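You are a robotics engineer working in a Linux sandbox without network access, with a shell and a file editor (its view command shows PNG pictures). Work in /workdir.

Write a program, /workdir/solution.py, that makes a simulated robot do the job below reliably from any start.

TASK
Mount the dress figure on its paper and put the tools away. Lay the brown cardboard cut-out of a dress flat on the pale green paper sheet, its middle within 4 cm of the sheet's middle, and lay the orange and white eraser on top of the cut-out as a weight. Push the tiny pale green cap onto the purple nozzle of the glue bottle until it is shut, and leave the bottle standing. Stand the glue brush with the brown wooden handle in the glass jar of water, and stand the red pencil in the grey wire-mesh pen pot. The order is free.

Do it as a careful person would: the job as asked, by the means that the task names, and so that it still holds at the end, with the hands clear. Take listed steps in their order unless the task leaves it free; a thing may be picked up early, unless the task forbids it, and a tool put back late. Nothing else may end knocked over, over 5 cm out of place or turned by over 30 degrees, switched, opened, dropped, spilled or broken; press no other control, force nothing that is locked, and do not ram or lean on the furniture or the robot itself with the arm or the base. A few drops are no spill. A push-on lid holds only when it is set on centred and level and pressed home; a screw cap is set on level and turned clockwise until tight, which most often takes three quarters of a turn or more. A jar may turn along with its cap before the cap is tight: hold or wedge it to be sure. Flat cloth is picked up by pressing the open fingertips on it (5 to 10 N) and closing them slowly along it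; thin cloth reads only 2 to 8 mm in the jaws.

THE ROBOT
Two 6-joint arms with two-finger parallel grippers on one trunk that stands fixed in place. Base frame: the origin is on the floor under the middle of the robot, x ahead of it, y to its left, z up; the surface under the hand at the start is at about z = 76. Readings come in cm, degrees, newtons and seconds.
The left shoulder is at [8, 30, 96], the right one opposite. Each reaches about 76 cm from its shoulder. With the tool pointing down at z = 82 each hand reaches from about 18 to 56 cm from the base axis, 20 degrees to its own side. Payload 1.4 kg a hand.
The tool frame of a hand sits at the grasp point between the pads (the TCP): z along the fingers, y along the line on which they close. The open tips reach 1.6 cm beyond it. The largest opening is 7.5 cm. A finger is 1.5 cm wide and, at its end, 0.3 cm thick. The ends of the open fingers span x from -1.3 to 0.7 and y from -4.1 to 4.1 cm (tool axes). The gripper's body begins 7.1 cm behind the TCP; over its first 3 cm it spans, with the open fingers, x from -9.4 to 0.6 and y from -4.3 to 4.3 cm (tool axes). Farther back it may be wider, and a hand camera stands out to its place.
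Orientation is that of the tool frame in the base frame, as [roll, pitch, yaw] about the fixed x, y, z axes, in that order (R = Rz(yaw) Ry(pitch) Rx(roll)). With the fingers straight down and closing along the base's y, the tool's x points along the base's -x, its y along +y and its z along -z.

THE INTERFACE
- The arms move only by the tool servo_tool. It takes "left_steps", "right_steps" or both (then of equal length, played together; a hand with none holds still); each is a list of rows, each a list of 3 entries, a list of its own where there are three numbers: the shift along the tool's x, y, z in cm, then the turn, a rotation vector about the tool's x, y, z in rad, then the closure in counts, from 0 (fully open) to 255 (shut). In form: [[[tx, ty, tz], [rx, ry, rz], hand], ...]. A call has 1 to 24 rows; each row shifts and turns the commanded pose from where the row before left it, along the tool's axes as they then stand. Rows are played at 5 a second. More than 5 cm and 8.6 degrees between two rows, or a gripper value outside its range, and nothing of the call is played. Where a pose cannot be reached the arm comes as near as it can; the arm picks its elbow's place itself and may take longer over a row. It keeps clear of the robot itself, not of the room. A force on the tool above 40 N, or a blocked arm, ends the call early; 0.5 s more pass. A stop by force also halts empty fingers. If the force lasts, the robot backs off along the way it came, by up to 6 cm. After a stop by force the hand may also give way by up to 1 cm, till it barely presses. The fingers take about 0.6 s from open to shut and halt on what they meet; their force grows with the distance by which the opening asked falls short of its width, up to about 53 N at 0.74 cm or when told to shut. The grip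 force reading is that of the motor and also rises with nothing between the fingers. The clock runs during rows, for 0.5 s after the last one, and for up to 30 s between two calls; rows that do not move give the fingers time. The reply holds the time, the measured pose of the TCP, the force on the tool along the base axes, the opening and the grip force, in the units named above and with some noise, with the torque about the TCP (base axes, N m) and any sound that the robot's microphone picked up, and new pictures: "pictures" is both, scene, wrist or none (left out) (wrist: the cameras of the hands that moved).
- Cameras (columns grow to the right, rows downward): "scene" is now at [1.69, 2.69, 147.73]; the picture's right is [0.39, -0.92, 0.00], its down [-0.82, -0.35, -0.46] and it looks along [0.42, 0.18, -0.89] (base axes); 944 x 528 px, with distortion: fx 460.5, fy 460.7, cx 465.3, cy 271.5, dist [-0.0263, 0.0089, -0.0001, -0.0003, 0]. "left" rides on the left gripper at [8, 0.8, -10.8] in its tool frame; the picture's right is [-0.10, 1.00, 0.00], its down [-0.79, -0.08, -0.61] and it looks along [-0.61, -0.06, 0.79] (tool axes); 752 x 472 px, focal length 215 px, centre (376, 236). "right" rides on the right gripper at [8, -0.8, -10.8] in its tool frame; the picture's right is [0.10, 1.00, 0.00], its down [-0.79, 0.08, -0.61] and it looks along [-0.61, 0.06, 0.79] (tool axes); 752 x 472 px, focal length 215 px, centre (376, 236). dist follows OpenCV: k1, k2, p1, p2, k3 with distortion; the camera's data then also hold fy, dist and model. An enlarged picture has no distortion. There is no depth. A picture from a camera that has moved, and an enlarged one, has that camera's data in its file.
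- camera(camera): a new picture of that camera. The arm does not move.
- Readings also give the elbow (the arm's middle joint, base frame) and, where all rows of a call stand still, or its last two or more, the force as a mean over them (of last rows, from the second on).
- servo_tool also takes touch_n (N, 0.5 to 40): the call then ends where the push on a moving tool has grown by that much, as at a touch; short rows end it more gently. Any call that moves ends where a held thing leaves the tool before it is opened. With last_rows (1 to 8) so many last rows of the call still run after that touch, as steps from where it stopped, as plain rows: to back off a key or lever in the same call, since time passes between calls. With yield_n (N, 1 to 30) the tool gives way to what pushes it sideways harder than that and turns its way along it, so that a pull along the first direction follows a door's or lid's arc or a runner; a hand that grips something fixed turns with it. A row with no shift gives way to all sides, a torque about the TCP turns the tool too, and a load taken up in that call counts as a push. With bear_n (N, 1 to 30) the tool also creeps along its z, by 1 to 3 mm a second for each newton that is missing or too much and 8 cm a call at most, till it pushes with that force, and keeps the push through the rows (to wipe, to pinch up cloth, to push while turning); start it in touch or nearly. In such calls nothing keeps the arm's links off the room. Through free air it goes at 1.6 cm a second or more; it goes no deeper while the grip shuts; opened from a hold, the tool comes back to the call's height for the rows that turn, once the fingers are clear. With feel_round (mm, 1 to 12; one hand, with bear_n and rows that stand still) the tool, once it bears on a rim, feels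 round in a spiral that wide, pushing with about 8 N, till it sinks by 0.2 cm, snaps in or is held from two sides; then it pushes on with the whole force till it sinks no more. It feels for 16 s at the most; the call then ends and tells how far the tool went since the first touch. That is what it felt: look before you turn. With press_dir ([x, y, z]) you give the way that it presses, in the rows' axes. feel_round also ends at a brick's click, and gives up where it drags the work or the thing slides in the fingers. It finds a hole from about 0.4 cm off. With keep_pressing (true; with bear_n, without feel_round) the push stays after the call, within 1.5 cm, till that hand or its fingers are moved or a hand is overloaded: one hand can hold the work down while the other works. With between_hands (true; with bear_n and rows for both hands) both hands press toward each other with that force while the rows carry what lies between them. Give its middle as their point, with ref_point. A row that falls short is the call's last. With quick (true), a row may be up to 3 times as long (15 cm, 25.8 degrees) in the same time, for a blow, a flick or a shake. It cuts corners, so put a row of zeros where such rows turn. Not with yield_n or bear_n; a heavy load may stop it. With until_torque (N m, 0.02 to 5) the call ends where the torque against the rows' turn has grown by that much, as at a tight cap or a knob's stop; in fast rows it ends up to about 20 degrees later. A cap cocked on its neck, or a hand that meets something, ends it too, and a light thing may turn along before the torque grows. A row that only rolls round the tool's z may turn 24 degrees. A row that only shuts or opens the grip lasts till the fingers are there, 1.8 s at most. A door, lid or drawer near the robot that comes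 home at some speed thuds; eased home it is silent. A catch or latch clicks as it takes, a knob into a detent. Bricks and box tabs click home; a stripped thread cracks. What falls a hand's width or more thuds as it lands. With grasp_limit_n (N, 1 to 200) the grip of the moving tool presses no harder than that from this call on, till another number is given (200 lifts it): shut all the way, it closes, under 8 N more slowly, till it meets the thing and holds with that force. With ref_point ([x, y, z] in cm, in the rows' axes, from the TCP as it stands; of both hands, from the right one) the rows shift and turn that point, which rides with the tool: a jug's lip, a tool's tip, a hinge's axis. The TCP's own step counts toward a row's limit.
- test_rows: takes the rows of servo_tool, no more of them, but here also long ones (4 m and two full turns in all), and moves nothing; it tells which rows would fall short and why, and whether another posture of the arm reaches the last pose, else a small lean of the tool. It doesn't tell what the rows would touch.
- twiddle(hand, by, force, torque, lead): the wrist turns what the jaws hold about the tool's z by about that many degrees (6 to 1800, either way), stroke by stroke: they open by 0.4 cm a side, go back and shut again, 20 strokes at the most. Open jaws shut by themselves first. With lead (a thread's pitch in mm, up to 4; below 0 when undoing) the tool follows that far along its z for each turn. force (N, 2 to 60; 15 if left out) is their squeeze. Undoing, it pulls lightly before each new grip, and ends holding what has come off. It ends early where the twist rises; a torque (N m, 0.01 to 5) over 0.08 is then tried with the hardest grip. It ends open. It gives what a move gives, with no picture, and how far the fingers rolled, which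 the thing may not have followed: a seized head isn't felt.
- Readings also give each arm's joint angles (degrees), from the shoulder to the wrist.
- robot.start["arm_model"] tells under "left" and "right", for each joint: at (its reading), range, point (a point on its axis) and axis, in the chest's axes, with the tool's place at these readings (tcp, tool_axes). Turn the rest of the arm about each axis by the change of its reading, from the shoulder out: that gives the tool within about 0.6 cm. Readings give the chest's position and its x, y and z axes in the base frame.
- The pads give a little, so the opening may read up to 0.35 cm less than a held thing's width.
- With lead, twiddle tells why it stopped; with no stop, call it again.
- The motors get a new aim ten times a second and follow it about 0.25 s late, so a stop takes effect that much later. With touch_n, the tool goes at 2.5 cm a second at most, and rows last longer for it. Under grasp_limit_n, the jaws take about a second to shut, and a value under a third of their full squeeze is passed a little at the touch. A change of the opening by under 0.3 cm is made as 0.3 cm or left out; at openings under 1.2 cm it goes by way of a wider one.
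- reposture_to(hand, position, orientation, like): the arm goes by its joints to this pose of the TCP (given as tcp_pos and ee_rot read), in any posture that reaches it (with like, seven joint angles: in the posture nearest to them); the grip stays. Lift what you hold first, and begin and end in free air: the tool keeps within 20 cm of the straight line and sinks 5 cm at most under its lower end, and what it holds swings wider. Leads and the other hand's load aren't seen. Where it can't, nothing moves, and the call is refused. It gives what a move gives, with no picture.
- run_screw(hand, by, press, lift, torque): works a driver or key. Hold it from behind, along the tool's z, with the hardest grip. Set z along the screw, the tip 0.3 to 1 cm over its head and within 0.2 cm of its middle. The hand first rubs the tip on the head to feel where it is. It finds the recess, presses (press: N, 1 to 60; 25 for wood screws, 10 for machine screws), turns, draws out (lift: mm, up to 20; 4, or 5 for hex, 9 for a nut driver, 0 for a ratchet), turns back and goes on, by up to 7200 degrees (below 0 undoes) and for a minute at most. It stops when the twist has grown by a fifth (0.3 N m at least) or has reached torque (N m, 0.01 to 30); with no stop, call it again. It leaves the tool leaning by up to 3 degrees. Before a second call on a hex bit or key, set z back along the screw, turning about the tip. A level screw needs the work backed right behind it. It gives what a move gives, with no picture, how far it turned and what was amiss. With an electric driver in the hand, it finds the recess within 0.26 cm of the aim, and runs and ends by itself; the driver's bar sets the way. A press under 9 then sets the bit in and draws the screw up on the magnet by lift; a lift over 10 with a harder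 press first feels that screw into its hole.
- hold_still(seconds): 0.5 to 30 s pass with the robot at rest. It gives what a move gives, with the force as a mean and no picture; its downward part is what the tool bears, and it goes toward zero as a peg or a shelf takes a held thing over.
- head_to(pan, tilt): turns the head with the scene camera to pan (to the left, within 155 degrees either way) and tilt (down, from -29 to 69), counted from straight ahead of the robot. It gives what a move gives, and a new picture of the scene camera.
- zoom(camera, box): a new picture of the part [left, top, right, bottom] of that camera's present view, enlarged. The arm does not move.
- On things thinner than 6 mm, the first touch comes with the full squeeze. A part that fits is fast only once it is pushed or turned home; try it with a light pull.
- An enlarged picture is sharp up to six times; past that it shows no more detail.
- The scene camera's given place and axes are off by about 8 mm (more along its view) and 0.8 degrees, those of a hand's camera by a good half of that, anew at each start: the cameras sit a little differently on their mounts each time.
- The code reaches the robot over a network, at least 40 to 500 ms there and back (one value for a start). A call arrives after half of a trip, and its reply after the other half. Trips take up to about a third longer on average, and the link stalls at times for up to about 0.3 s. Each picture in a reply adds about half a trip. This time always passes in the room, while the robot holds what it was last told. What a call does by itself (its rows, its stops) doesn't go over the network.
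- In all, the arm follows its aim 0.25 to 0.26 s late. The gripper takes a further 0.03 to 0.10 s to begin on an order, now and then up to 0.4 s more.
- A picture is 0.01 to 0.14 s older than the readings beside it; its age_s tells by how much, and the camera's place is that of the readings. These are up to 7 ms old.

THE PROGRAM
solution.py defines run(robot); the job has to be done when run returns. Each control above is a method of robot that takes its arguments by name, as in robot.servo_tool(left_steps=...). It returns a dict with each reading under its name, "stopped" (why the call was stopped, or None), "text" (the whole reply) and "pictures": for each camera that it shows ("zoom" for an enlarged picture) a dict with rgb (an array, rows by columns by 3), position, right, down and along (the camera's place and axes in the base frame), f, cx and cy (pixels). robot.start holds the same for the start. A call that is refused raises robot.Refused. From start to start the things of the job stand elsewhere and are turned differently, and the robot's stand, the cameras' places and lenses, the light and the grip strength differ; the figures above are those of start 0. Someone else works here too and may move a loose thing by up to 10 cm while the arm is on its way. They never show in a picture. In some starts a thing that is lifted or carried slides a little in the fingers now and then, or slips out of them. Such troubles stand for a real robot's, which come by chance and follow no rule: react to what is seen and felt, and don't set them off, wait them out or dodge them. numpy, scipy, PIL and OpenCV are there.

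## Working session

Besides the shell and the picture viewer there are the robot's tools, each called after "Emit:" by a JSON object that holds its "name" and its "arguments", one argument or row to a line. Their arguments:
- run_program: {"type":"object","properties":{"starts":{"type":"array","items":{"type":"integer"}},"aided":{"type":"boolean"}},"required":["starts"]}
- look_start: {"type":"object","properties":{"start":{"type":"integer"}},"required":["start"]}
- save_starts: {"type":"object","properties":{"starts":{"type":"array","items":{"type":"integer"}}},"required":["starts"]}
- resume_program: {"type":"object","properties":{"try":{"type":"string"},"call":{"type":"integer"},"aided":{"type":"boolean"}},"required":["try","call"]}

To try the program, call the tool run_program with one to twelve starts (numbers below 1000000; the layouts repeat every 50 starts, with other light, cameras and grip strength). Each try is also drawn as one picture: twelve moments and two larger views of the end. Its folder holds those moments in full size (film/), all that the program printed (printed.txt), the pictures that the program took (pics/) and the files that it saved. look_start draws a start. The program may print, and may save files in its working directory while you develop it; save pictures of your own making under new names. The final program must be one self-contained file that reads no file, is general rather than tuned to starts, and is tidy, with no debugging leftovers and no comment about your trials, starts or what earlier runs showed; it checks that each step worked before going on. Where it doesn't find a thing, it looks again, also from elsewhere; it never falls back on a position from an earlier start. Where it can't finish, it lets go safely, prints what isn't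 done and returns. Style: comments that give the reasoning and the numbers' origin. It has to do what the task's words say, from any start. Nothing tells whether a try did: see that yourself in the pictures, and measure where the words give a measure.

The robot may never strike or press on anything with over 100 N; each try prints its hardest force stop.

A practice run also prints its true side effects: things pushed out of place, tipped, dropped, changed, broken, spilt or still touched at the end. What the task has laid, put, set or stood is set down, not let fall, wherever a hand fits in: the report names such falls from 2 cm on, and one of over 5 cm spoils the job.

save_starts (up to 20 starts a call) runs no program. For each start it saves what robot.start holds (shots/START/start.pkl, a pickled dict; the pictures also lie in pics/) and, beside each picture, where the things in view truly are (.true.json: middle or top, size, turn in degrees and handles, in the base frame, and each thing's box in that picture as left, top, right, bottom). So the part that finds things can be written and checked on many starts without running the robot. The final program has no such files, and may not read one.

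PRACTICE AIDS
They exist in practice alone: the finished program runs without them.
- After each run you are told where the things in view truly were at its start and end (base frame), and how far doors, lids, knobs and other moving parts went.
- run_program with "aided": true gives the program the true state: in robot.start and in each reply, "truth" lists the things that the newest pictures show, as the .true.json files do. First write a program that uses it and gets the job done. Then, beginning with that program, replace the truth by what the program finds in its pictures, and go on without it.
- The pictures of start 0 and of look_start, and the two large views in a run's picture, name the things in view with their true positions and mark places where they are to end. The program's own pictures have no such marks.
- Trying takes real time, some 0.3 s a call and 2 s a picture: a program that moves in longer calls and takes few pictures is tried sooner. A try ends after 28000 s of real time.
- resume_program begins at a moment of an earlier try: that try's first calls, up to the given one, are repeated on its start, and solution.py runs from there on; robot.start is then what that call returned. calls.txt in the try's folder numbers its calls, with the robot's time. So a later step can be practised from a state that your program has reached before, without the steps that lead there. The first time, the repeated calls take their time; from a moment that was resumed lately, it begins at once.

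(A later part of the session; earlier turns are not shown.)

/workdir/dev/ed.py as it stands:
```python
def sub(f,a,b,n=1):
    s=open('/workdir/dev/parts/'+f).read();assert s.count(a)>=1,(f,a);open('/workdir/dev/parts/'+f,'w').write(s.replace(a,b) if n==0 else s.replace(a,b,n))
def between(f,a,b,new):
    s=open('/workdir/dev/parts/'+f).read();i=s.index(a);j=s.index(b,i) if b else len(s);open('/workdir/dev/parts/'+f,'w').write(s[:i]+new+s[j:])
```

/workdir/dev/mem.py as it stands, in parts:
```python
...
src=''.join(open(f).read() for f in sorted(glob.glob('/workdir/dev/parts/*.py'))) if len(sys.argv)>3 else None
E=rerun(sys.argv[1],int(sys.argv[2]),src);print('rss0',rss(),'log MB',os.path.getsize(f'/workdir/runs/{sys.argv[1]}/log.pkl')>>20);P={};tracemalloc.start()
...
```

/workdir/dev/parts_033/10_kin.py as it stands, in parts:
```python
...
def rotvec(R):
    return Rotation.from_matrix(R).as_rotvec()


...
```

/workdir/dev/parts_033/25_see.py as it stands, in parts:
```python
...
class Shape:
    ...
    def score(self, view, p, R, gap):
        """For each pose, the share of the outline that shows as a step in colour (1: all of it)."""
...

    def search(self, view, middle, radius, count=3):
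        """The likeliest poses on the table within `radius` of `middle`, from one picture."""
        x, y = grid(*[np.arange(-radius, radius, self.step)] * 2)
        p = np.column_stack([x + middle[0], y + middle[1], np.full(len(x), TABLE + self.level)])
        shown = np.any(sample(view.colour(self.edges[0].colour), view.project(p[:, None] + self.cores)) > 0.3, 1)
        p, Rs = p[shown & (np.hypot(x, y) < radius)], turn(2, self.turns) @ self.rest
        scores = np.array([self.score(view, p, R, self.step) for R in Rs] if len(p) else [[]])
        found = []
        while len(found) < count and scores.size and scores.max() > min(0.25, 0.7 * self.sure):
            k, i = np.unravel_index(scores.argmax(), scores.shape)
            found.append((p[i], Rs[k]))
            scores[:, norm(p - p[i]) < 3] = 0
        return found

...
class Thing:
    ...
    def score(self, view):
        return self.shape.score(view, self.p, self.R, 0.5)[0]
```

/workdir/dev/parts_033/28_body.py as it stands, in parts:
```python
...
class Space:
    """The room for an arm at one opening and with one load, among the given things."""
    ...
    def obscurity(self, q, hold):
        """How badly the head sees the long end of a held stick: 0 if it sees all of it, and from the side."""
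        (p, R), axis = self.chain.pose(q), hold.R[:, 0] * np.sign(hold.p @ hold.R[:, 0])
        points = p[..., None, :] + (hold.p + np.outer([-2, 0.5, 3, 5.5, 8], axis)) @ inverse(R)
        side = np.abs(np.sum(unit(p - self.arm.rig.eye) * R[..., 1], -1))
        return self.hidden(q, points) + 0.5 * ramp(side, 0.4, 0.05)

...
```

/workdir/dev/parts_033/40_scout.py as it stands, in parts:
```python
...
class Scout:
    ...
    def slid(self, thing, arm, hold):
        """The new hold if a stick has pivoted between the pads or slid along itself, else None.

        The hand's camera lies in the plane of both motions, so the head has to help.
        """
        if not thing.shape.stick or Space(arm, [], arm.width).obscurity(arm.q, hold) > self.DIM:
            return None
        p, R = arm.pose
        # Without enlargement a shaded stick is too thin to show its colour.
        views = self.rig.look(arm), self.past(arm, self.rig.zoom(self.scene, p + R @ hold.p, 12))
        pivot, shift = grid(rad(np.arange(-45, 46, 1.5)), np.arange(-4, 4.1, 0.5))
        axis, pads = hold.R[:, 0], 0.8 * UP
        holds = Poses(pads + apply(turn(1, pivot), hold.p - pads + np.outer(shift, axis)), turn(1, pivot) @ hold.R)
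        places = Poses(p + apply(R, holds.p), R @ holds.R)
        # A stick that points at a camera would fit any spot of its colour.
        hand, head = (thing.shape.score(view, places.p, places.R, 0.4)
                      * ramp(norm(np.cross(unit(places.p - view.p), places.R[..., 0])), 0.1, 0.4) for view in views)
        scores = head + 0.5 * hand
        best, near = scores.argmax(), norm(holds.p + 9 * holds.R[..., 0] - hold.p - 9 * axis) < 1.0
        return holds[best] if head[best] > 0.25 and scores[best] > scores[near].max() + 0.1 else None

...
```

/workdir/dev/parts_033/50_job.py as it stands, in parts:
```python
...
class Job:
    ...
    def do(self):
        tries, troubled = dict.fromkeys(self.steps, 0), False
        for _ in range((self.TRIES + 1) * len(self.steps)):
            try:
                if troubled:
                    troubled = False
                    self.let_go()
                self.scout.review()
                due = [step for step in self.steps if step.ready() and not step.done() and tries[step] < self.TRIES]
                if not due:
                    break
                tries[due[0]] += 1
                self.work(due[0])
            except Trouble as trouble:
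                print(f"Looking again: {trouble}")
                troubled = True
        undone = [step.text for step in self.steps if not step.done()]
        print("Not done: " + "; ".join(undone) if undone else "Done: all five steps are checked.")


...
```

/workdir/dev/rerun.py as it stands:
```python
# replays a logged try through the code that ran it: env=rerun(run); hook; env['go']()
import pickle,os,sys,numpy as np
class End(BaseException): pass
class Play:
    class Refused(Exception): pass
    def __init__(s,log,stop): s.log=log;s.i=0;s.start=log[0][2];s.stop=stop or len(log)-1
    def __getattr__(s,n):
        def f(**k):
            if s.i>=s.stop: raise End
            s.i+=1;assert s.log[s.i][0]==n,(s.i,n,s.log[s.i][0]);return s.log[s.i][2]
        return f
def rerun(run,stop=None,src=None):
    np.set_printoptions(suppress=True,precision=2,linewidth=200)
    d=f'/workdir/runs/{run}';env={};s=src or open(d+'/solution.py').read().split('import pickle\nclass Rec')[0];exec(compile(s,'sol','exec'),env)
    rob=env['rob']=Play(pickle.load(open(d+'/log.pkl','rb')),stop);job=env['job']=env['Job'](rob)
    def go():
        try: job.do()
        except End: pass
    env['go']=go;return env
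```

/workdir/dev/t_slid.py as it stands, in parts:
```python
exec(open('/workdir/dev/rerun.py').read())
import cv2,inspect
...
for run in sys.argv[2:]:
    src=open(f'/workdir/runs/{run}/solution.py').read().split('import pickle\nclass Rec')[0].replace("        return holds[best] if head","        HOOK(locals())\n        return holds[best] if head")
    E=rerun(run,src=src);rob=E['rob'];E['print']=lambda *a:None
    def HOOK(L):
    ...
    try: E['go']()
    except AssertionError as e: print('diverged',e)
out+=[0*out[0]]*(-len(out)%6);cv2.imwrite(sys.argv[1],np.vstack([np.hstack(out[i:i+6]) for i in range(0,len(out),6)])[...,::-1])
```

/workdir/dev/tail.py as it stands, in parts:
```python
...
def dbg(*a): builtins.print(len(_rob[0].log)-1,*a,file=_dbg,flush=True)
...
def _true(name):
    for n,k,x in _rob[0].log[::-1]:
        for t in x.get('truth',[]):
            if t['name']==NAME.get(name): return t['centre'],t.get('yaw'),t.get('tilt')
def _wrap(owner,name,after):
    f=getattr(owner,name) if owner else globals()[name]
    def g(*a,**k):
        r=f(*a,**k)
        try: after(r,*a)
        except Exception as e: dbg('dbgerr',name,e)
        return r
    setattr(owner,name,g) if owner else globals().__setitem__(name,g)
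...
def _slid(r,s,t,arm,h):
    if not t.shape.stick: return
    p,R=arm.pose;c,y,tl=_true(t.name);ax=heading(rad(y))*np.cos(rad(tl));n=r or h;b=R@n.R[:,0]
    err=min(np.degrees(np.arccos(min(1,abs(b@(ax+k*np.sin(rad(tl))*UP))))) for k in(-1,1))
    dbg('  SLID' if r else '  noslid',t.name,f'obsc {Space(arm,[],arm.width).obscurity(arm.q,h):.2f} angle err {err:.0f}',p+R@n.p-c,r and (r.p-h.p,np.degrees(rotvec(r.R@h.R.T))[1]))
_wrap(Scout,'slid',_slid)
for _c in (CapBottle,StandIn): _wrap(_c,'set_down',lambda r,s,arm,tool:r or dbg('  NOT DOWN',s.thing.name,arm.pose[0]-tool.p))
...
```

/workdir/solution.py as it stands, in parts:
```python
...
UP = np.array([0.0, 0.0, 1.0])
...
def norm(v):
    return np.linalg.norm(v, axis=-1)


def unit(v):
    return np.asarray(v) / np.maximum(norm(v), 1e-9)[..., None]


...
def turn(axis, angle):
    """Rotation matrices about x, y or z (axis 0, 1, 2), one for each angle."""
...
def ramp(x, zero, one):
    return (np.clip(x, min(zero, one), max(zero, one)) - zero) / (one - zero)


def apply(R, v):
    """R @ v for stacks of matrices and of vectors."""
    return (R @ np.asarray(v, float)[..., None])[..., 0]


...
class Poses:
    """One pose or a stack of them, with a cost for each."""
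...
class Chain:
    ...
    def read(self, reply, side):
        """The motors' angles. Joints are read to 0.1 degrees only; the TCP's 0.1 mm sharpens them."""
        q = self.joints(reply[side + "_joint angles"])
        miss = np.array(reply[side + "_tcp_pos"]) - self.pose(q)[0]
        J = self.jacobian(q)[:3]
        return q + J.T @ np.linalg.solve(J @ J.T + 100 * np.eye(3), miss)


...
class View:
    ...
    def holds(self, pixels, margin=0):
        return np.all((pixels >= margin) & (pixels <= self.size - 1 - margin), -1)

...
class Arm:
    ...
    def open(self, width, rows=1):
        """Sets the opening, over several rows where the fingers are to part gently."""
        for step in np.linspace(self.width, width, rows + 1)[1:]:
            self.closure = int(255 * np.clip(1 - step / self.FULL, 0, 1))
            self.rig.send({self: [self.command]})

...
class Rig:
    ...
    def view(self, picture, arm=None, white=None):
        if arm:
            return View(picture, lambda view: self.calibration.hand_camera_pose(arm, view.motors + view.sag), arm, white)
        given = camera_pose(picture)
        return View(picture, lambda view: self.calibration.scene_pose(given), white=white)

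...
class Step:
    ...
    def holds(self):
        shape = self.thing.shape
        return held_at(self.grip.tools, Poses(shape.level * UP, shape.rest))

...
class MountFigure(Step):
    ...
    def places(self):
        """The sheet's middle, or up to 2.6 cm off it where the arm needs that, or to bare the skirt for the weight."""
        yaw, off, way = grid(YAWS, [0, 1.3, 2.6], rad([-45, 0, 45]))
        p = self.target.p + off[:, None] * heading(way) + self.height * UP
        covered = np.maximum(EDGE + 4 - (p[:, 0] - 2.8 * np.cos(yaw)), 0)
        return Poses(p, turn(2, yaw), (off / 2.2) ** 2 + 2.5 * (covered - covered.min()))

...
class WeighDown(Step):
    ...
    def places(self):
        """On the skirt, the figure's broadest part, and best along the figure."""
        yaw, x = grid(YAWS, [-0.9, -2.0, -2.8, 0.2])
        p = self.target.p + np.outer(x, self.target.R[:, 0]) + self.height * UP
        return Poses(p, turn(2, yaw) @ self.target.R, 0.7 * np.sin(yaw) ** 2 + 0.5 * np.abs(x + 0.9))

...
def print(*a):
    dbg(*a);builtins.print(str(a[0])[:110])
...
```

View /tmp/z.png

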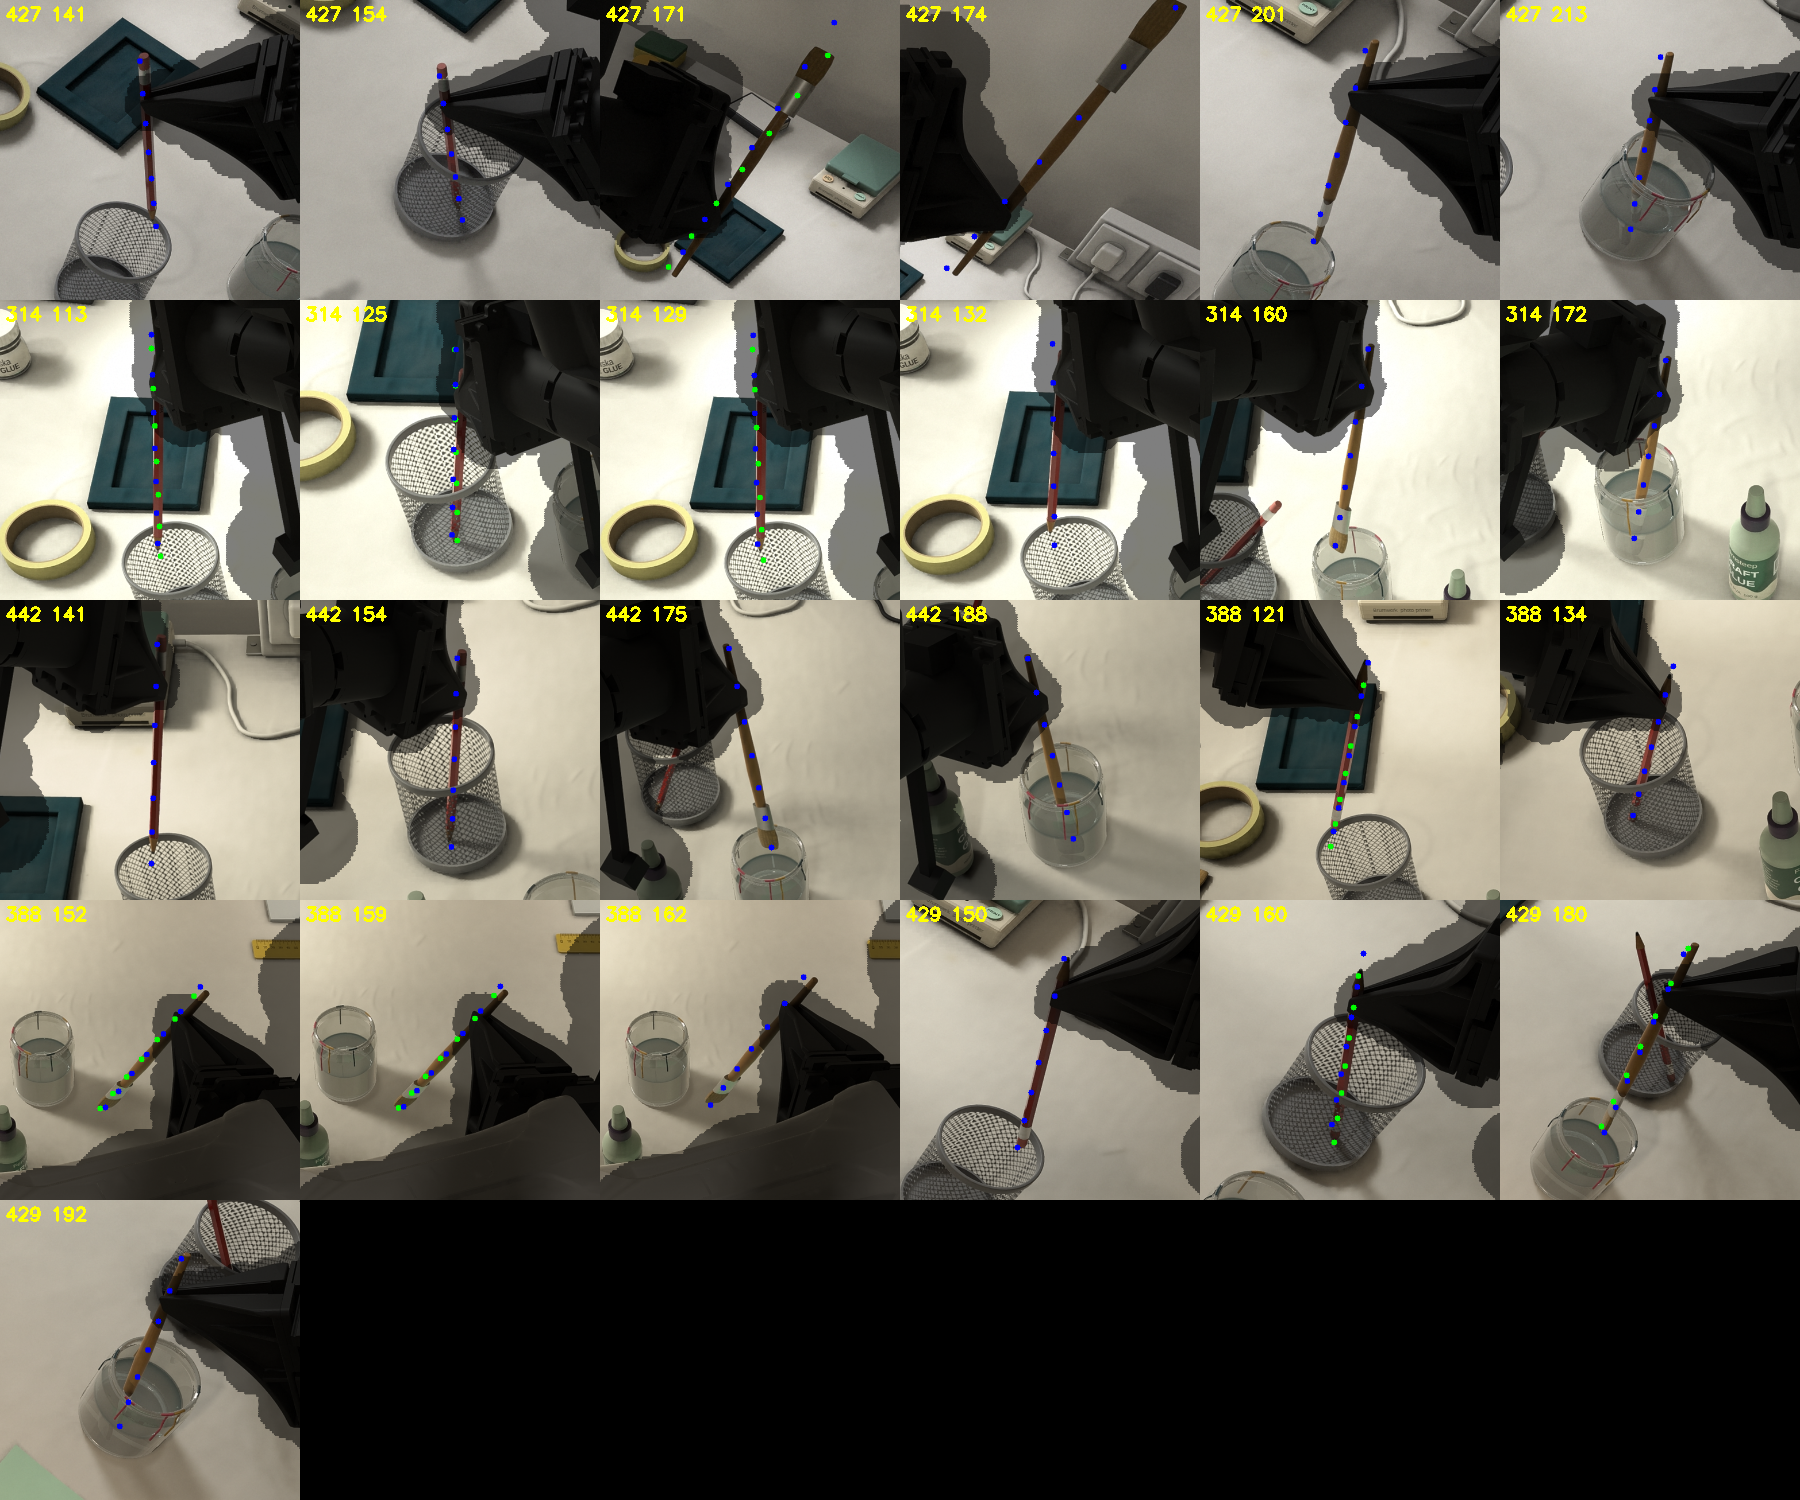

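```bash
cd /workdir; cat > /tmp/e.py <<'E'
exec(open('/workdir/dev/ed.py').read())
between('40_scout.py','''        places = Poses(p + apply(R, holds.p), R @ holds.R)''','''        scores = head + 0.5''','''        places = Poses(p + apply(R, holds.p), R @ holds.R)
        hand, head = map(thing.shape.shaft_score, views, (places, places))
''')
sub('25_see.py','''    def search(self, view''','''    def shaft_score(self, view, places):
        """The score of a held stick, which the arm's sag may put up to 0.6 cm to either side.

        One that points at the camera would fit any spot of its colour, and so does not count.
        """
        across = np.cross(unit(places.p - view.p), places.R[..., 0])
        scores = [self.score(view, places.p + off * unit(across), places.R, 0.4) - 0.2 * off**2
                  for off in np.linspace(-0.6, 0.6, 7)]
        return np.max(scores, 0) * ramp(norm(across), 0.1, 0.4)

    def search(self, view''')
sub('40_scout.py','hand, head = map(thing.shape.shaft_score, views, (places, places))','hand, head = (thing.shape.shaft_score(view, places) for view in views)')
E
python3 /tmp/e.py
cat > dev/t_slid2.py <<'E'
exec(open('/workdir/dev/rerun.py').read())
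import glob,types
N={};exec(''.join(open(f).read() for f in sorted(glob.glob('/workdir/dev/parts/*.py'))),N);turn,UP,norm=N['turn'],N['UP'],N['norm']
for run in sys.argv[1:]:
    src=open(f'/workdir/runs/{run}/solution.py').read().split('import pickle\nclass Rec')[0].replace("        return holds[best] if head","        HOOK(locals())\n        return holds[best] if head")
    E=rerun(run,src=src);rob=E['rob'];E['print']=lambda *a:None
    def HOOK(L):
        v=L['views'];me=types.SimpleNamespace(DIM=9,scene=None,rig=types.SimpleNamespace(look=lambda a:v[0],zoom=lambda *a:v[1]),past=lambda a,x:x);h=L['hold'];t=N['Thing'](L['thing'].name);o=[]
        s=np.sign(h.p@h.R[:,0]);tip=lambda h:h.p+s*9*h.R[:,0]
        for pv,sh in((0,0),(10,0),(-10,0),(22,0),(-22,0),(0,2),(0,-2),(15,2),(-15,-2)):
            T=turn(1,np.radians(pv));w=N['Poses'](.8*UP+T@(h.p-.8*UP+sh*h.R[:,0]),T@h.R);r=N['Scout'].slid(me,t,L['arm'],w);o.append(f"{norm(tip(r or w)-tip(h)):.1f}{'*' if r else ' '}")
        print(run[9:],rob.i,t.name[0],*o,flush=True)
    E['HOOK']=HOOK
    try: E['go']()
    except AssertionError as e: print('diverged',e)
E
(python3 dev/t_slid2.py 033_start427 033_start314 033_start347 > /tmp/c1.txt & python3 dev/t_slid2.py 033_start442 033_start388 033_start429 > /tmp/c2.txt; wait); cat /tmp/c1.txt /tmp/c2.txt
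```

```text
427 141 p 0.0  2.5  2.5  0.5* 0.5* 2.0  2.0  0.0* 4.6 
427 154 p 0.0  2.5  2.5  0.1* 0.1* 0.5* 0.5* 0.5* 0.5*
427 171 b 1.1* 1.2* 1.1* 1.2* 1.1* 1.1* 1.1* 1.1* 1.1*
427 174 b 0.0  0.6* 0.5* 0.6* 0.5* 0.5* 0.5* 0.5* 0.5*
427 201 b 0.0  0.6* 1.0* 0.6* 1.0* 0.9* 0.9* 0.9* 0.9*
427 213 b 0.0  0.3* 0.5* 0.3* 0.5* 0.4* 0.4* 0.4* 0.4*
314 113 p 0.0  2.7  2.0* 2.0* 2.0* 2.0  2.0* 2.0* 2.0*
314 125 p 0.0  2.7  1.8* 1.5* 1.8* 2.0  2.0  1.6* 1.6*
314 129 p 1.8* 2.7  1.9* 2.0* 1.9* 2.0  1.8* 1.8* 1.8*
314 132 p 0.0  0.3* 1.1* 0.3* 1.1* 0.4* 2.0  0.4* 0.4*
314 160 b 0.0  1.1* 1.0* 1.1* 1.0* 2.0  0.5* 0.5* 0.5*
314 172 b 0.0  2.5  1.6* 1.1* 1.6* 1.2* 1.2* 1.2* 1.2*
347 114 p 0.0  0.5* 0.6* 0.5* 0.6* 0.5* 2.0  0.5* 0.5*
347 128 p 0.0  2.5* 2.5* 2.5* 2.5* 2.0  2.0  0.4* 2.5*
347 147 b 1.5* 2.0* 1.5* 2.0* 1.5* 2.0  1.5* 1.5* 1.5*
347 150 b 0.0  0.1* 0.1* 0.1* 0.1* 0.0* 0.0* 0.0* 0.0*
347 164 b 0.0  0.7* 0.5* 0.7* 0.5* 0.6* 0.6* 0.6* 0.6*
442 141 p 0.0  1.3* 1.4* 1.3* 1.4* 1.2* 2.0  1.2* 4.4 
442 154 p 0.0  2.5  2.5  2.6* 5.5  2.5* 2.0  2.5* 4.4 
442 175 b 0.0  0.5* 0.5* 0.5* 0.5* 0.5* 0.5* 0.5* 0.5*
442 188 b 0.0  2.4  0.6* 0.5* 0.6* 2.0  0.6* 0.6* 0.6*
388 121 p 0.0  2.5  2.5  2.5* 2.6* 2.0  2.0  0.6* 4.4 
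388 134 p 0.0  2.5  2.5  1.0* 1.0* 2.0  2.0  0.6* 4.4 
388 152 b 0.0  1.0* 1.6* 1.0* 1.6* 2.0  1.5* 1.5* 1.5*
388 159 b 0.0  1.6* 1.6* 1.6* 1.6* 2.0  1.5* 1.5* 1.5*
388 162 b 0.0  0.5* 0.6* 0.5* 0.6* 0.5* 2.0  0.5* 0.5*
429 150 p 0.0  2.5  2.5  1.0* 1.0* 1.1* 2.0  1.1* 4.3 
429 160 p 0.0  2.5  2.5  1.0* 1.0* 1.5* 2.0  1.5* 4.3 
429 180 b 0.0  1.4* 1.0* 1.4* 1.0* 1.1* 1.1* 1.1* 1.1*
429 192 b 0.0  0.5* 0.3* 0.5* 0.3* 0.4* 0.4* 0.4* 0.4*
```

```bash
cd /workdir; cat > /tmp/e.py <<'E'
exec(open('/workdir/dev/ed.py').read())
sub('40_scout.py','''        best, near = scores.argmax(), norm(holds.p + 9 * holds.R[..., 0] - hold.p - 9 * axis) < 1.0
''','''        best = scores.argmax()
        near = np.all([norm(holds.p - hold.p + x * (holds.R[..., 0] - axis)) < 1.1 for x in (-9, 9)], 0)    # at both ends
''')
E
python3 /tmp/e.py; (python3 dev/t_slid2.py 033_start427 033_start314 033_start347 > /tmp/c1.txt & python3 dev/t_slid2.py 033_start442 033_start388 033_start429 > /tmp/c2.txt; wait); cat /tmp/c1.txt /tmp/c2.txt | grep " p "
```

```text
427 141 p 0.0  0.5* 0.5* 0.5* 0.5* 2.0  2.0  0.0* 0.0*
427 154 p 0.0  0.1* 0.1* 0.1* 0.1* 0.5* 0.5* 0.5* 0.5*
314 113 p 0.0  2.7  2.0* 2.0* 2.0* 2.0  2.0* 2.0* 2.0*
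314 125 p 0.0  2.7  1.8* 1.5* 1.8* 2.0  2.0  1.6* 1.6*
314 129 p 1.8* 2.7  1.9* 2.0* 1.9* 2.0  1.8* 1.8* 1.8*
314 132 p 0.0  0.3* 1.1* 0.3* 1.1* 0.4* 2.0  0.4* 0.4*
347 114 p 0.0  0.5* 0.6* 0.5* 0.6* 0.5* 2.0  0.5* 0.5*
347 128 p 0.0  2.5* 2.5* 2.5* 2.5* 2.0  2.0  0.4* 2.5*
442 141 p 0.0  1.3* 1.4* 1.3* 1.4* 1.2* 2.0  1.2* 1.2*
442 154 p 0.0  2.6* 2.5  2.6* 0.8* 2.5* 2.0  2.5* 2.5*
388 121 p 0.0  2.5* 2.6* 2.5* 2.6* 2.0  2.0  0.6* 2.5*
388 134 p 0.0  1.0* 1.0* 1.0* 1.0* 2.0  2.0  0.6* 0.6*
429 150 p 0.0  1.0* 1.0* 1.0* 1.0* 1.1* 2.0  1.1* 1.1*
429 160 p 0.0  1.0* 1.0* 1.0* 1.0* 1.5* 2.0  1.5* 1.5*
```

```bash
cd /workdir; cat > /tmp/e.py <<'E'
exec(open('/workdir/dev/ed.py').read())
sub('40_scout.py','''        scores = head + 0.5 * hand
''','''        scores = head + 0.5 * hand - 0.03 * np.abs(shift)       # only the ends tell a shift, and they are faint
''')
sub('40_scout.py','scores[best] > scores[near].max() + 0.1 ','scores[best] > scores[near].max() + 0.08 ')
E
python3 /tmp/e.py; sed -n '/def slid/,/def room/p' dev/parts/40_scout.py; (python3 dev/t_slid2.py 033_start427 033_start314 033_start347 > /tmp/c1.txt & python3 dev/t_slid2.py 033_start442 033_start388 033_start429 > /tmp/c2.txt; wait); cat /tmp/c1.txt /tmp/c2.txt; python3 - <<'E'
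s=open('/workdir/dev/tail.py').read()
a=s.index("    p,R=arm.pose;c,y,tl");b=s.index("_wrap(Scout,'slid'")
s=s[:a]+'''    p,R=arm.pose;c=_true(t.name);n=r or h
    dbg('  SLID' if r else '  noslid',t.name,f'obsc {Space(arm,[],arm.width).obscurity(arm.q,h):.2f}',c and p+R@n.p-c[0],r and (r.p-h.p,round(float(np.degrees(rotvec(r.R@h.R.T))[1]))))
'''+s[b:]
open('/workdir/dev/tail.py','w').write(s)
E
sh dev/build.sh
```

```text
    def slid(self, thing, arm, hold):
        """The new hold if a stick has pivoted between the pads or slid along itself, else None.

        The hand's camera lies in the plane of both motions, so the head has to help.
        """
        if not thing.shape.stick or Space(arm, [], arm.width).obscurity(arm.q, hold) > self.DIM:
            return None
        p, R = arm.pose
        # Without enlargement a shaded stick is too thin to show its colour.
        views = self.rig.look(arm), self.past(arm, self.rig.zoom(self.scene, p + R @ hold.p, 12))
        pivot, shift = grid(rad(np.arange(-45, 46, 1.5)), np.arange(-4, 4.1, 0.5))
        axis, pads = hold.R[:, 0], 0.8 * UP
        holds = Poses(pads + apply(turn(1, pivot), hold.p - pads + np.outer(shift, axis)), turn(1, pivot) @ hold.R)
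        places = Poses(p + apply(R, holds.p), R @ holds.R)
        hand, head = (thing.shape.shaft_score(view, places) for view in views)
        scores = head + 0.5 * hand - 0.03 * np.abs(shift)       # only the ends tell a shift, and they are faint
        best = scores.argmax()
        near = np.all([norm(holds.p - hold.p + x * (holds.R[..., 0] - axis)) < 1.1 for x in (-9, 9)], 0)    # at both ends
        return holds[best] if head[best] > 0.25 and scores[best] > scores[near].max() + 0.08 else None

    def room(self):
427 141 p 0.0  0.1* 0.1* 0.1* 0.1* 2.0  2.0  0.0* 0.0*
427 154 p 0.0  0.1* 0.1* 0.1* 0.1* 2.0  0.5* 0.5* 0.5*
427 171 b 0.0  1.2* 1.1* 1.2* 1.1* 1.1* 2.0  1.1* 1.1*
427 174 b 0.0  0.6* 0.5* 0.6* 0.5* 2.0  2.0  0.5* 0.5*
427 201 b 0.0  0.6* 1.0* 0.6* 1.0* 0.9* 0.4* 0.9* 0.4*
427 213 b 0.0  0.3* 0.5* 0.3* 0.5* 0.4* 2.0  0.4* 0.4*
314 113 p 0.0  2.7  1.5* 2.0* 1.5* 2.0  2.0* 2.0* 2.0*
314 125 p 0.0  2.7  1.8* 1.5* 1.8* 2.0  2.0  2.1* 1.6*
314 129 p 1.8* 2.7  1.9* 2.0* 1.9* 2.0  2.0* 1.8* 2.0*
314 132 p 0.0  0.3* 0.3* 0.3* 0.3* 2.0  2.0  0.4* 1.0*
314 160 b 0.0  0.6* 0.5* 0.6* 0.5* 2.0  0.5* 1.7* 0.5*
314 172 b 0.0  2.5  0.5* 1.1* 0.5* 2.0  1.2* 1.2* 1.2*
347 114 p 0.0  0.5* 0.6* 0.5* 0.6* 0.5* 2.0  0.5* 0.5*
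347 128 p 0.0  2.5* 2.5* 2.5* 2.5* 2.0  2.0  0.4* 2.5*
347 147 b 1.5* 2.0* 1.5* 2.0* 1.5* 2.0  1.5* 1.5* 1.5*
347 150 b 0.0  0.1* 0.1* 0.1* 0.1* 0.0* 0.0* 0.0* 0.0*
347 164 b 0.0  0.7* 0.5* 0.7* 0.5* 0.6* 2.0  0.6* 0.6*
442 141 p 0.0  1.3* 1.4* 1.3* 1.4* 1.2* 2.0  1.2* 1.2*
442 154 p 0.0  0.5* 2.5  0.5* 0.8* 0.5* 2.0  0.5* 2.5*
442 175 b 0.0  0.5* 0.5* 0.5* 0.5* 2.0  0.4* 0.5* 0.4*
442 188 b 0.0  2.4  0.6* 0.5* 0.6* 2.0  0.6* 0.6* 0.6*
388 121 p 0.0  0.6* 0.5* 0.6* 0.5* 2.0  2.0  1.2* 2.5*
388 134 p 0.0  0.6* 0.5* 0.6* 0.5* 2.0  2.0  0.6* 2.1*
388 152 b 0.0  1.0* 1.6* 1.0* 1.6* 2.0  1.1* 1.5* 1.1*
388 159 b 0.0  1.6* 1.6* 1.6* 1.6* 2.0  1.5* 1.5* 1.5*
388 162 b 0.0  0.5* 0.6* 0.5* 0.6* 0.5* 2.0  0.5* 0.5*
429 150 p 0.0  1.0* 1.0* 1.0* 1.0* 1.1* 2.0  1.1* 1.1*
429 160 p 0.0  1.0* 1.0* 1.0* 1.0* 2.0  2.0  1.5* 1.5*
429 180 b 0.0  1.4* 0.9* 1.4* 0.9* 1.2* 1.1* 1.2* 1.1*
429 192 b 0.0  0.5* 0.3* 0.5* 0.3* 0.4* 0.4* 0.4* 0.4*
```

```bash
cd /workdir; cat > /tmp/e.py <<'E'
exec(open('/workdir/dev/ed.py').read())
sub('50_job.py','''            except Trouble as trouble:
''','''            except (Trouble, ValueError) as trouble:        # numpy's ValueError: nothing was left to choose from
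''')
E
python3 /tmp/e.py; sh dev/build.sh
```

```text
(no output)
```

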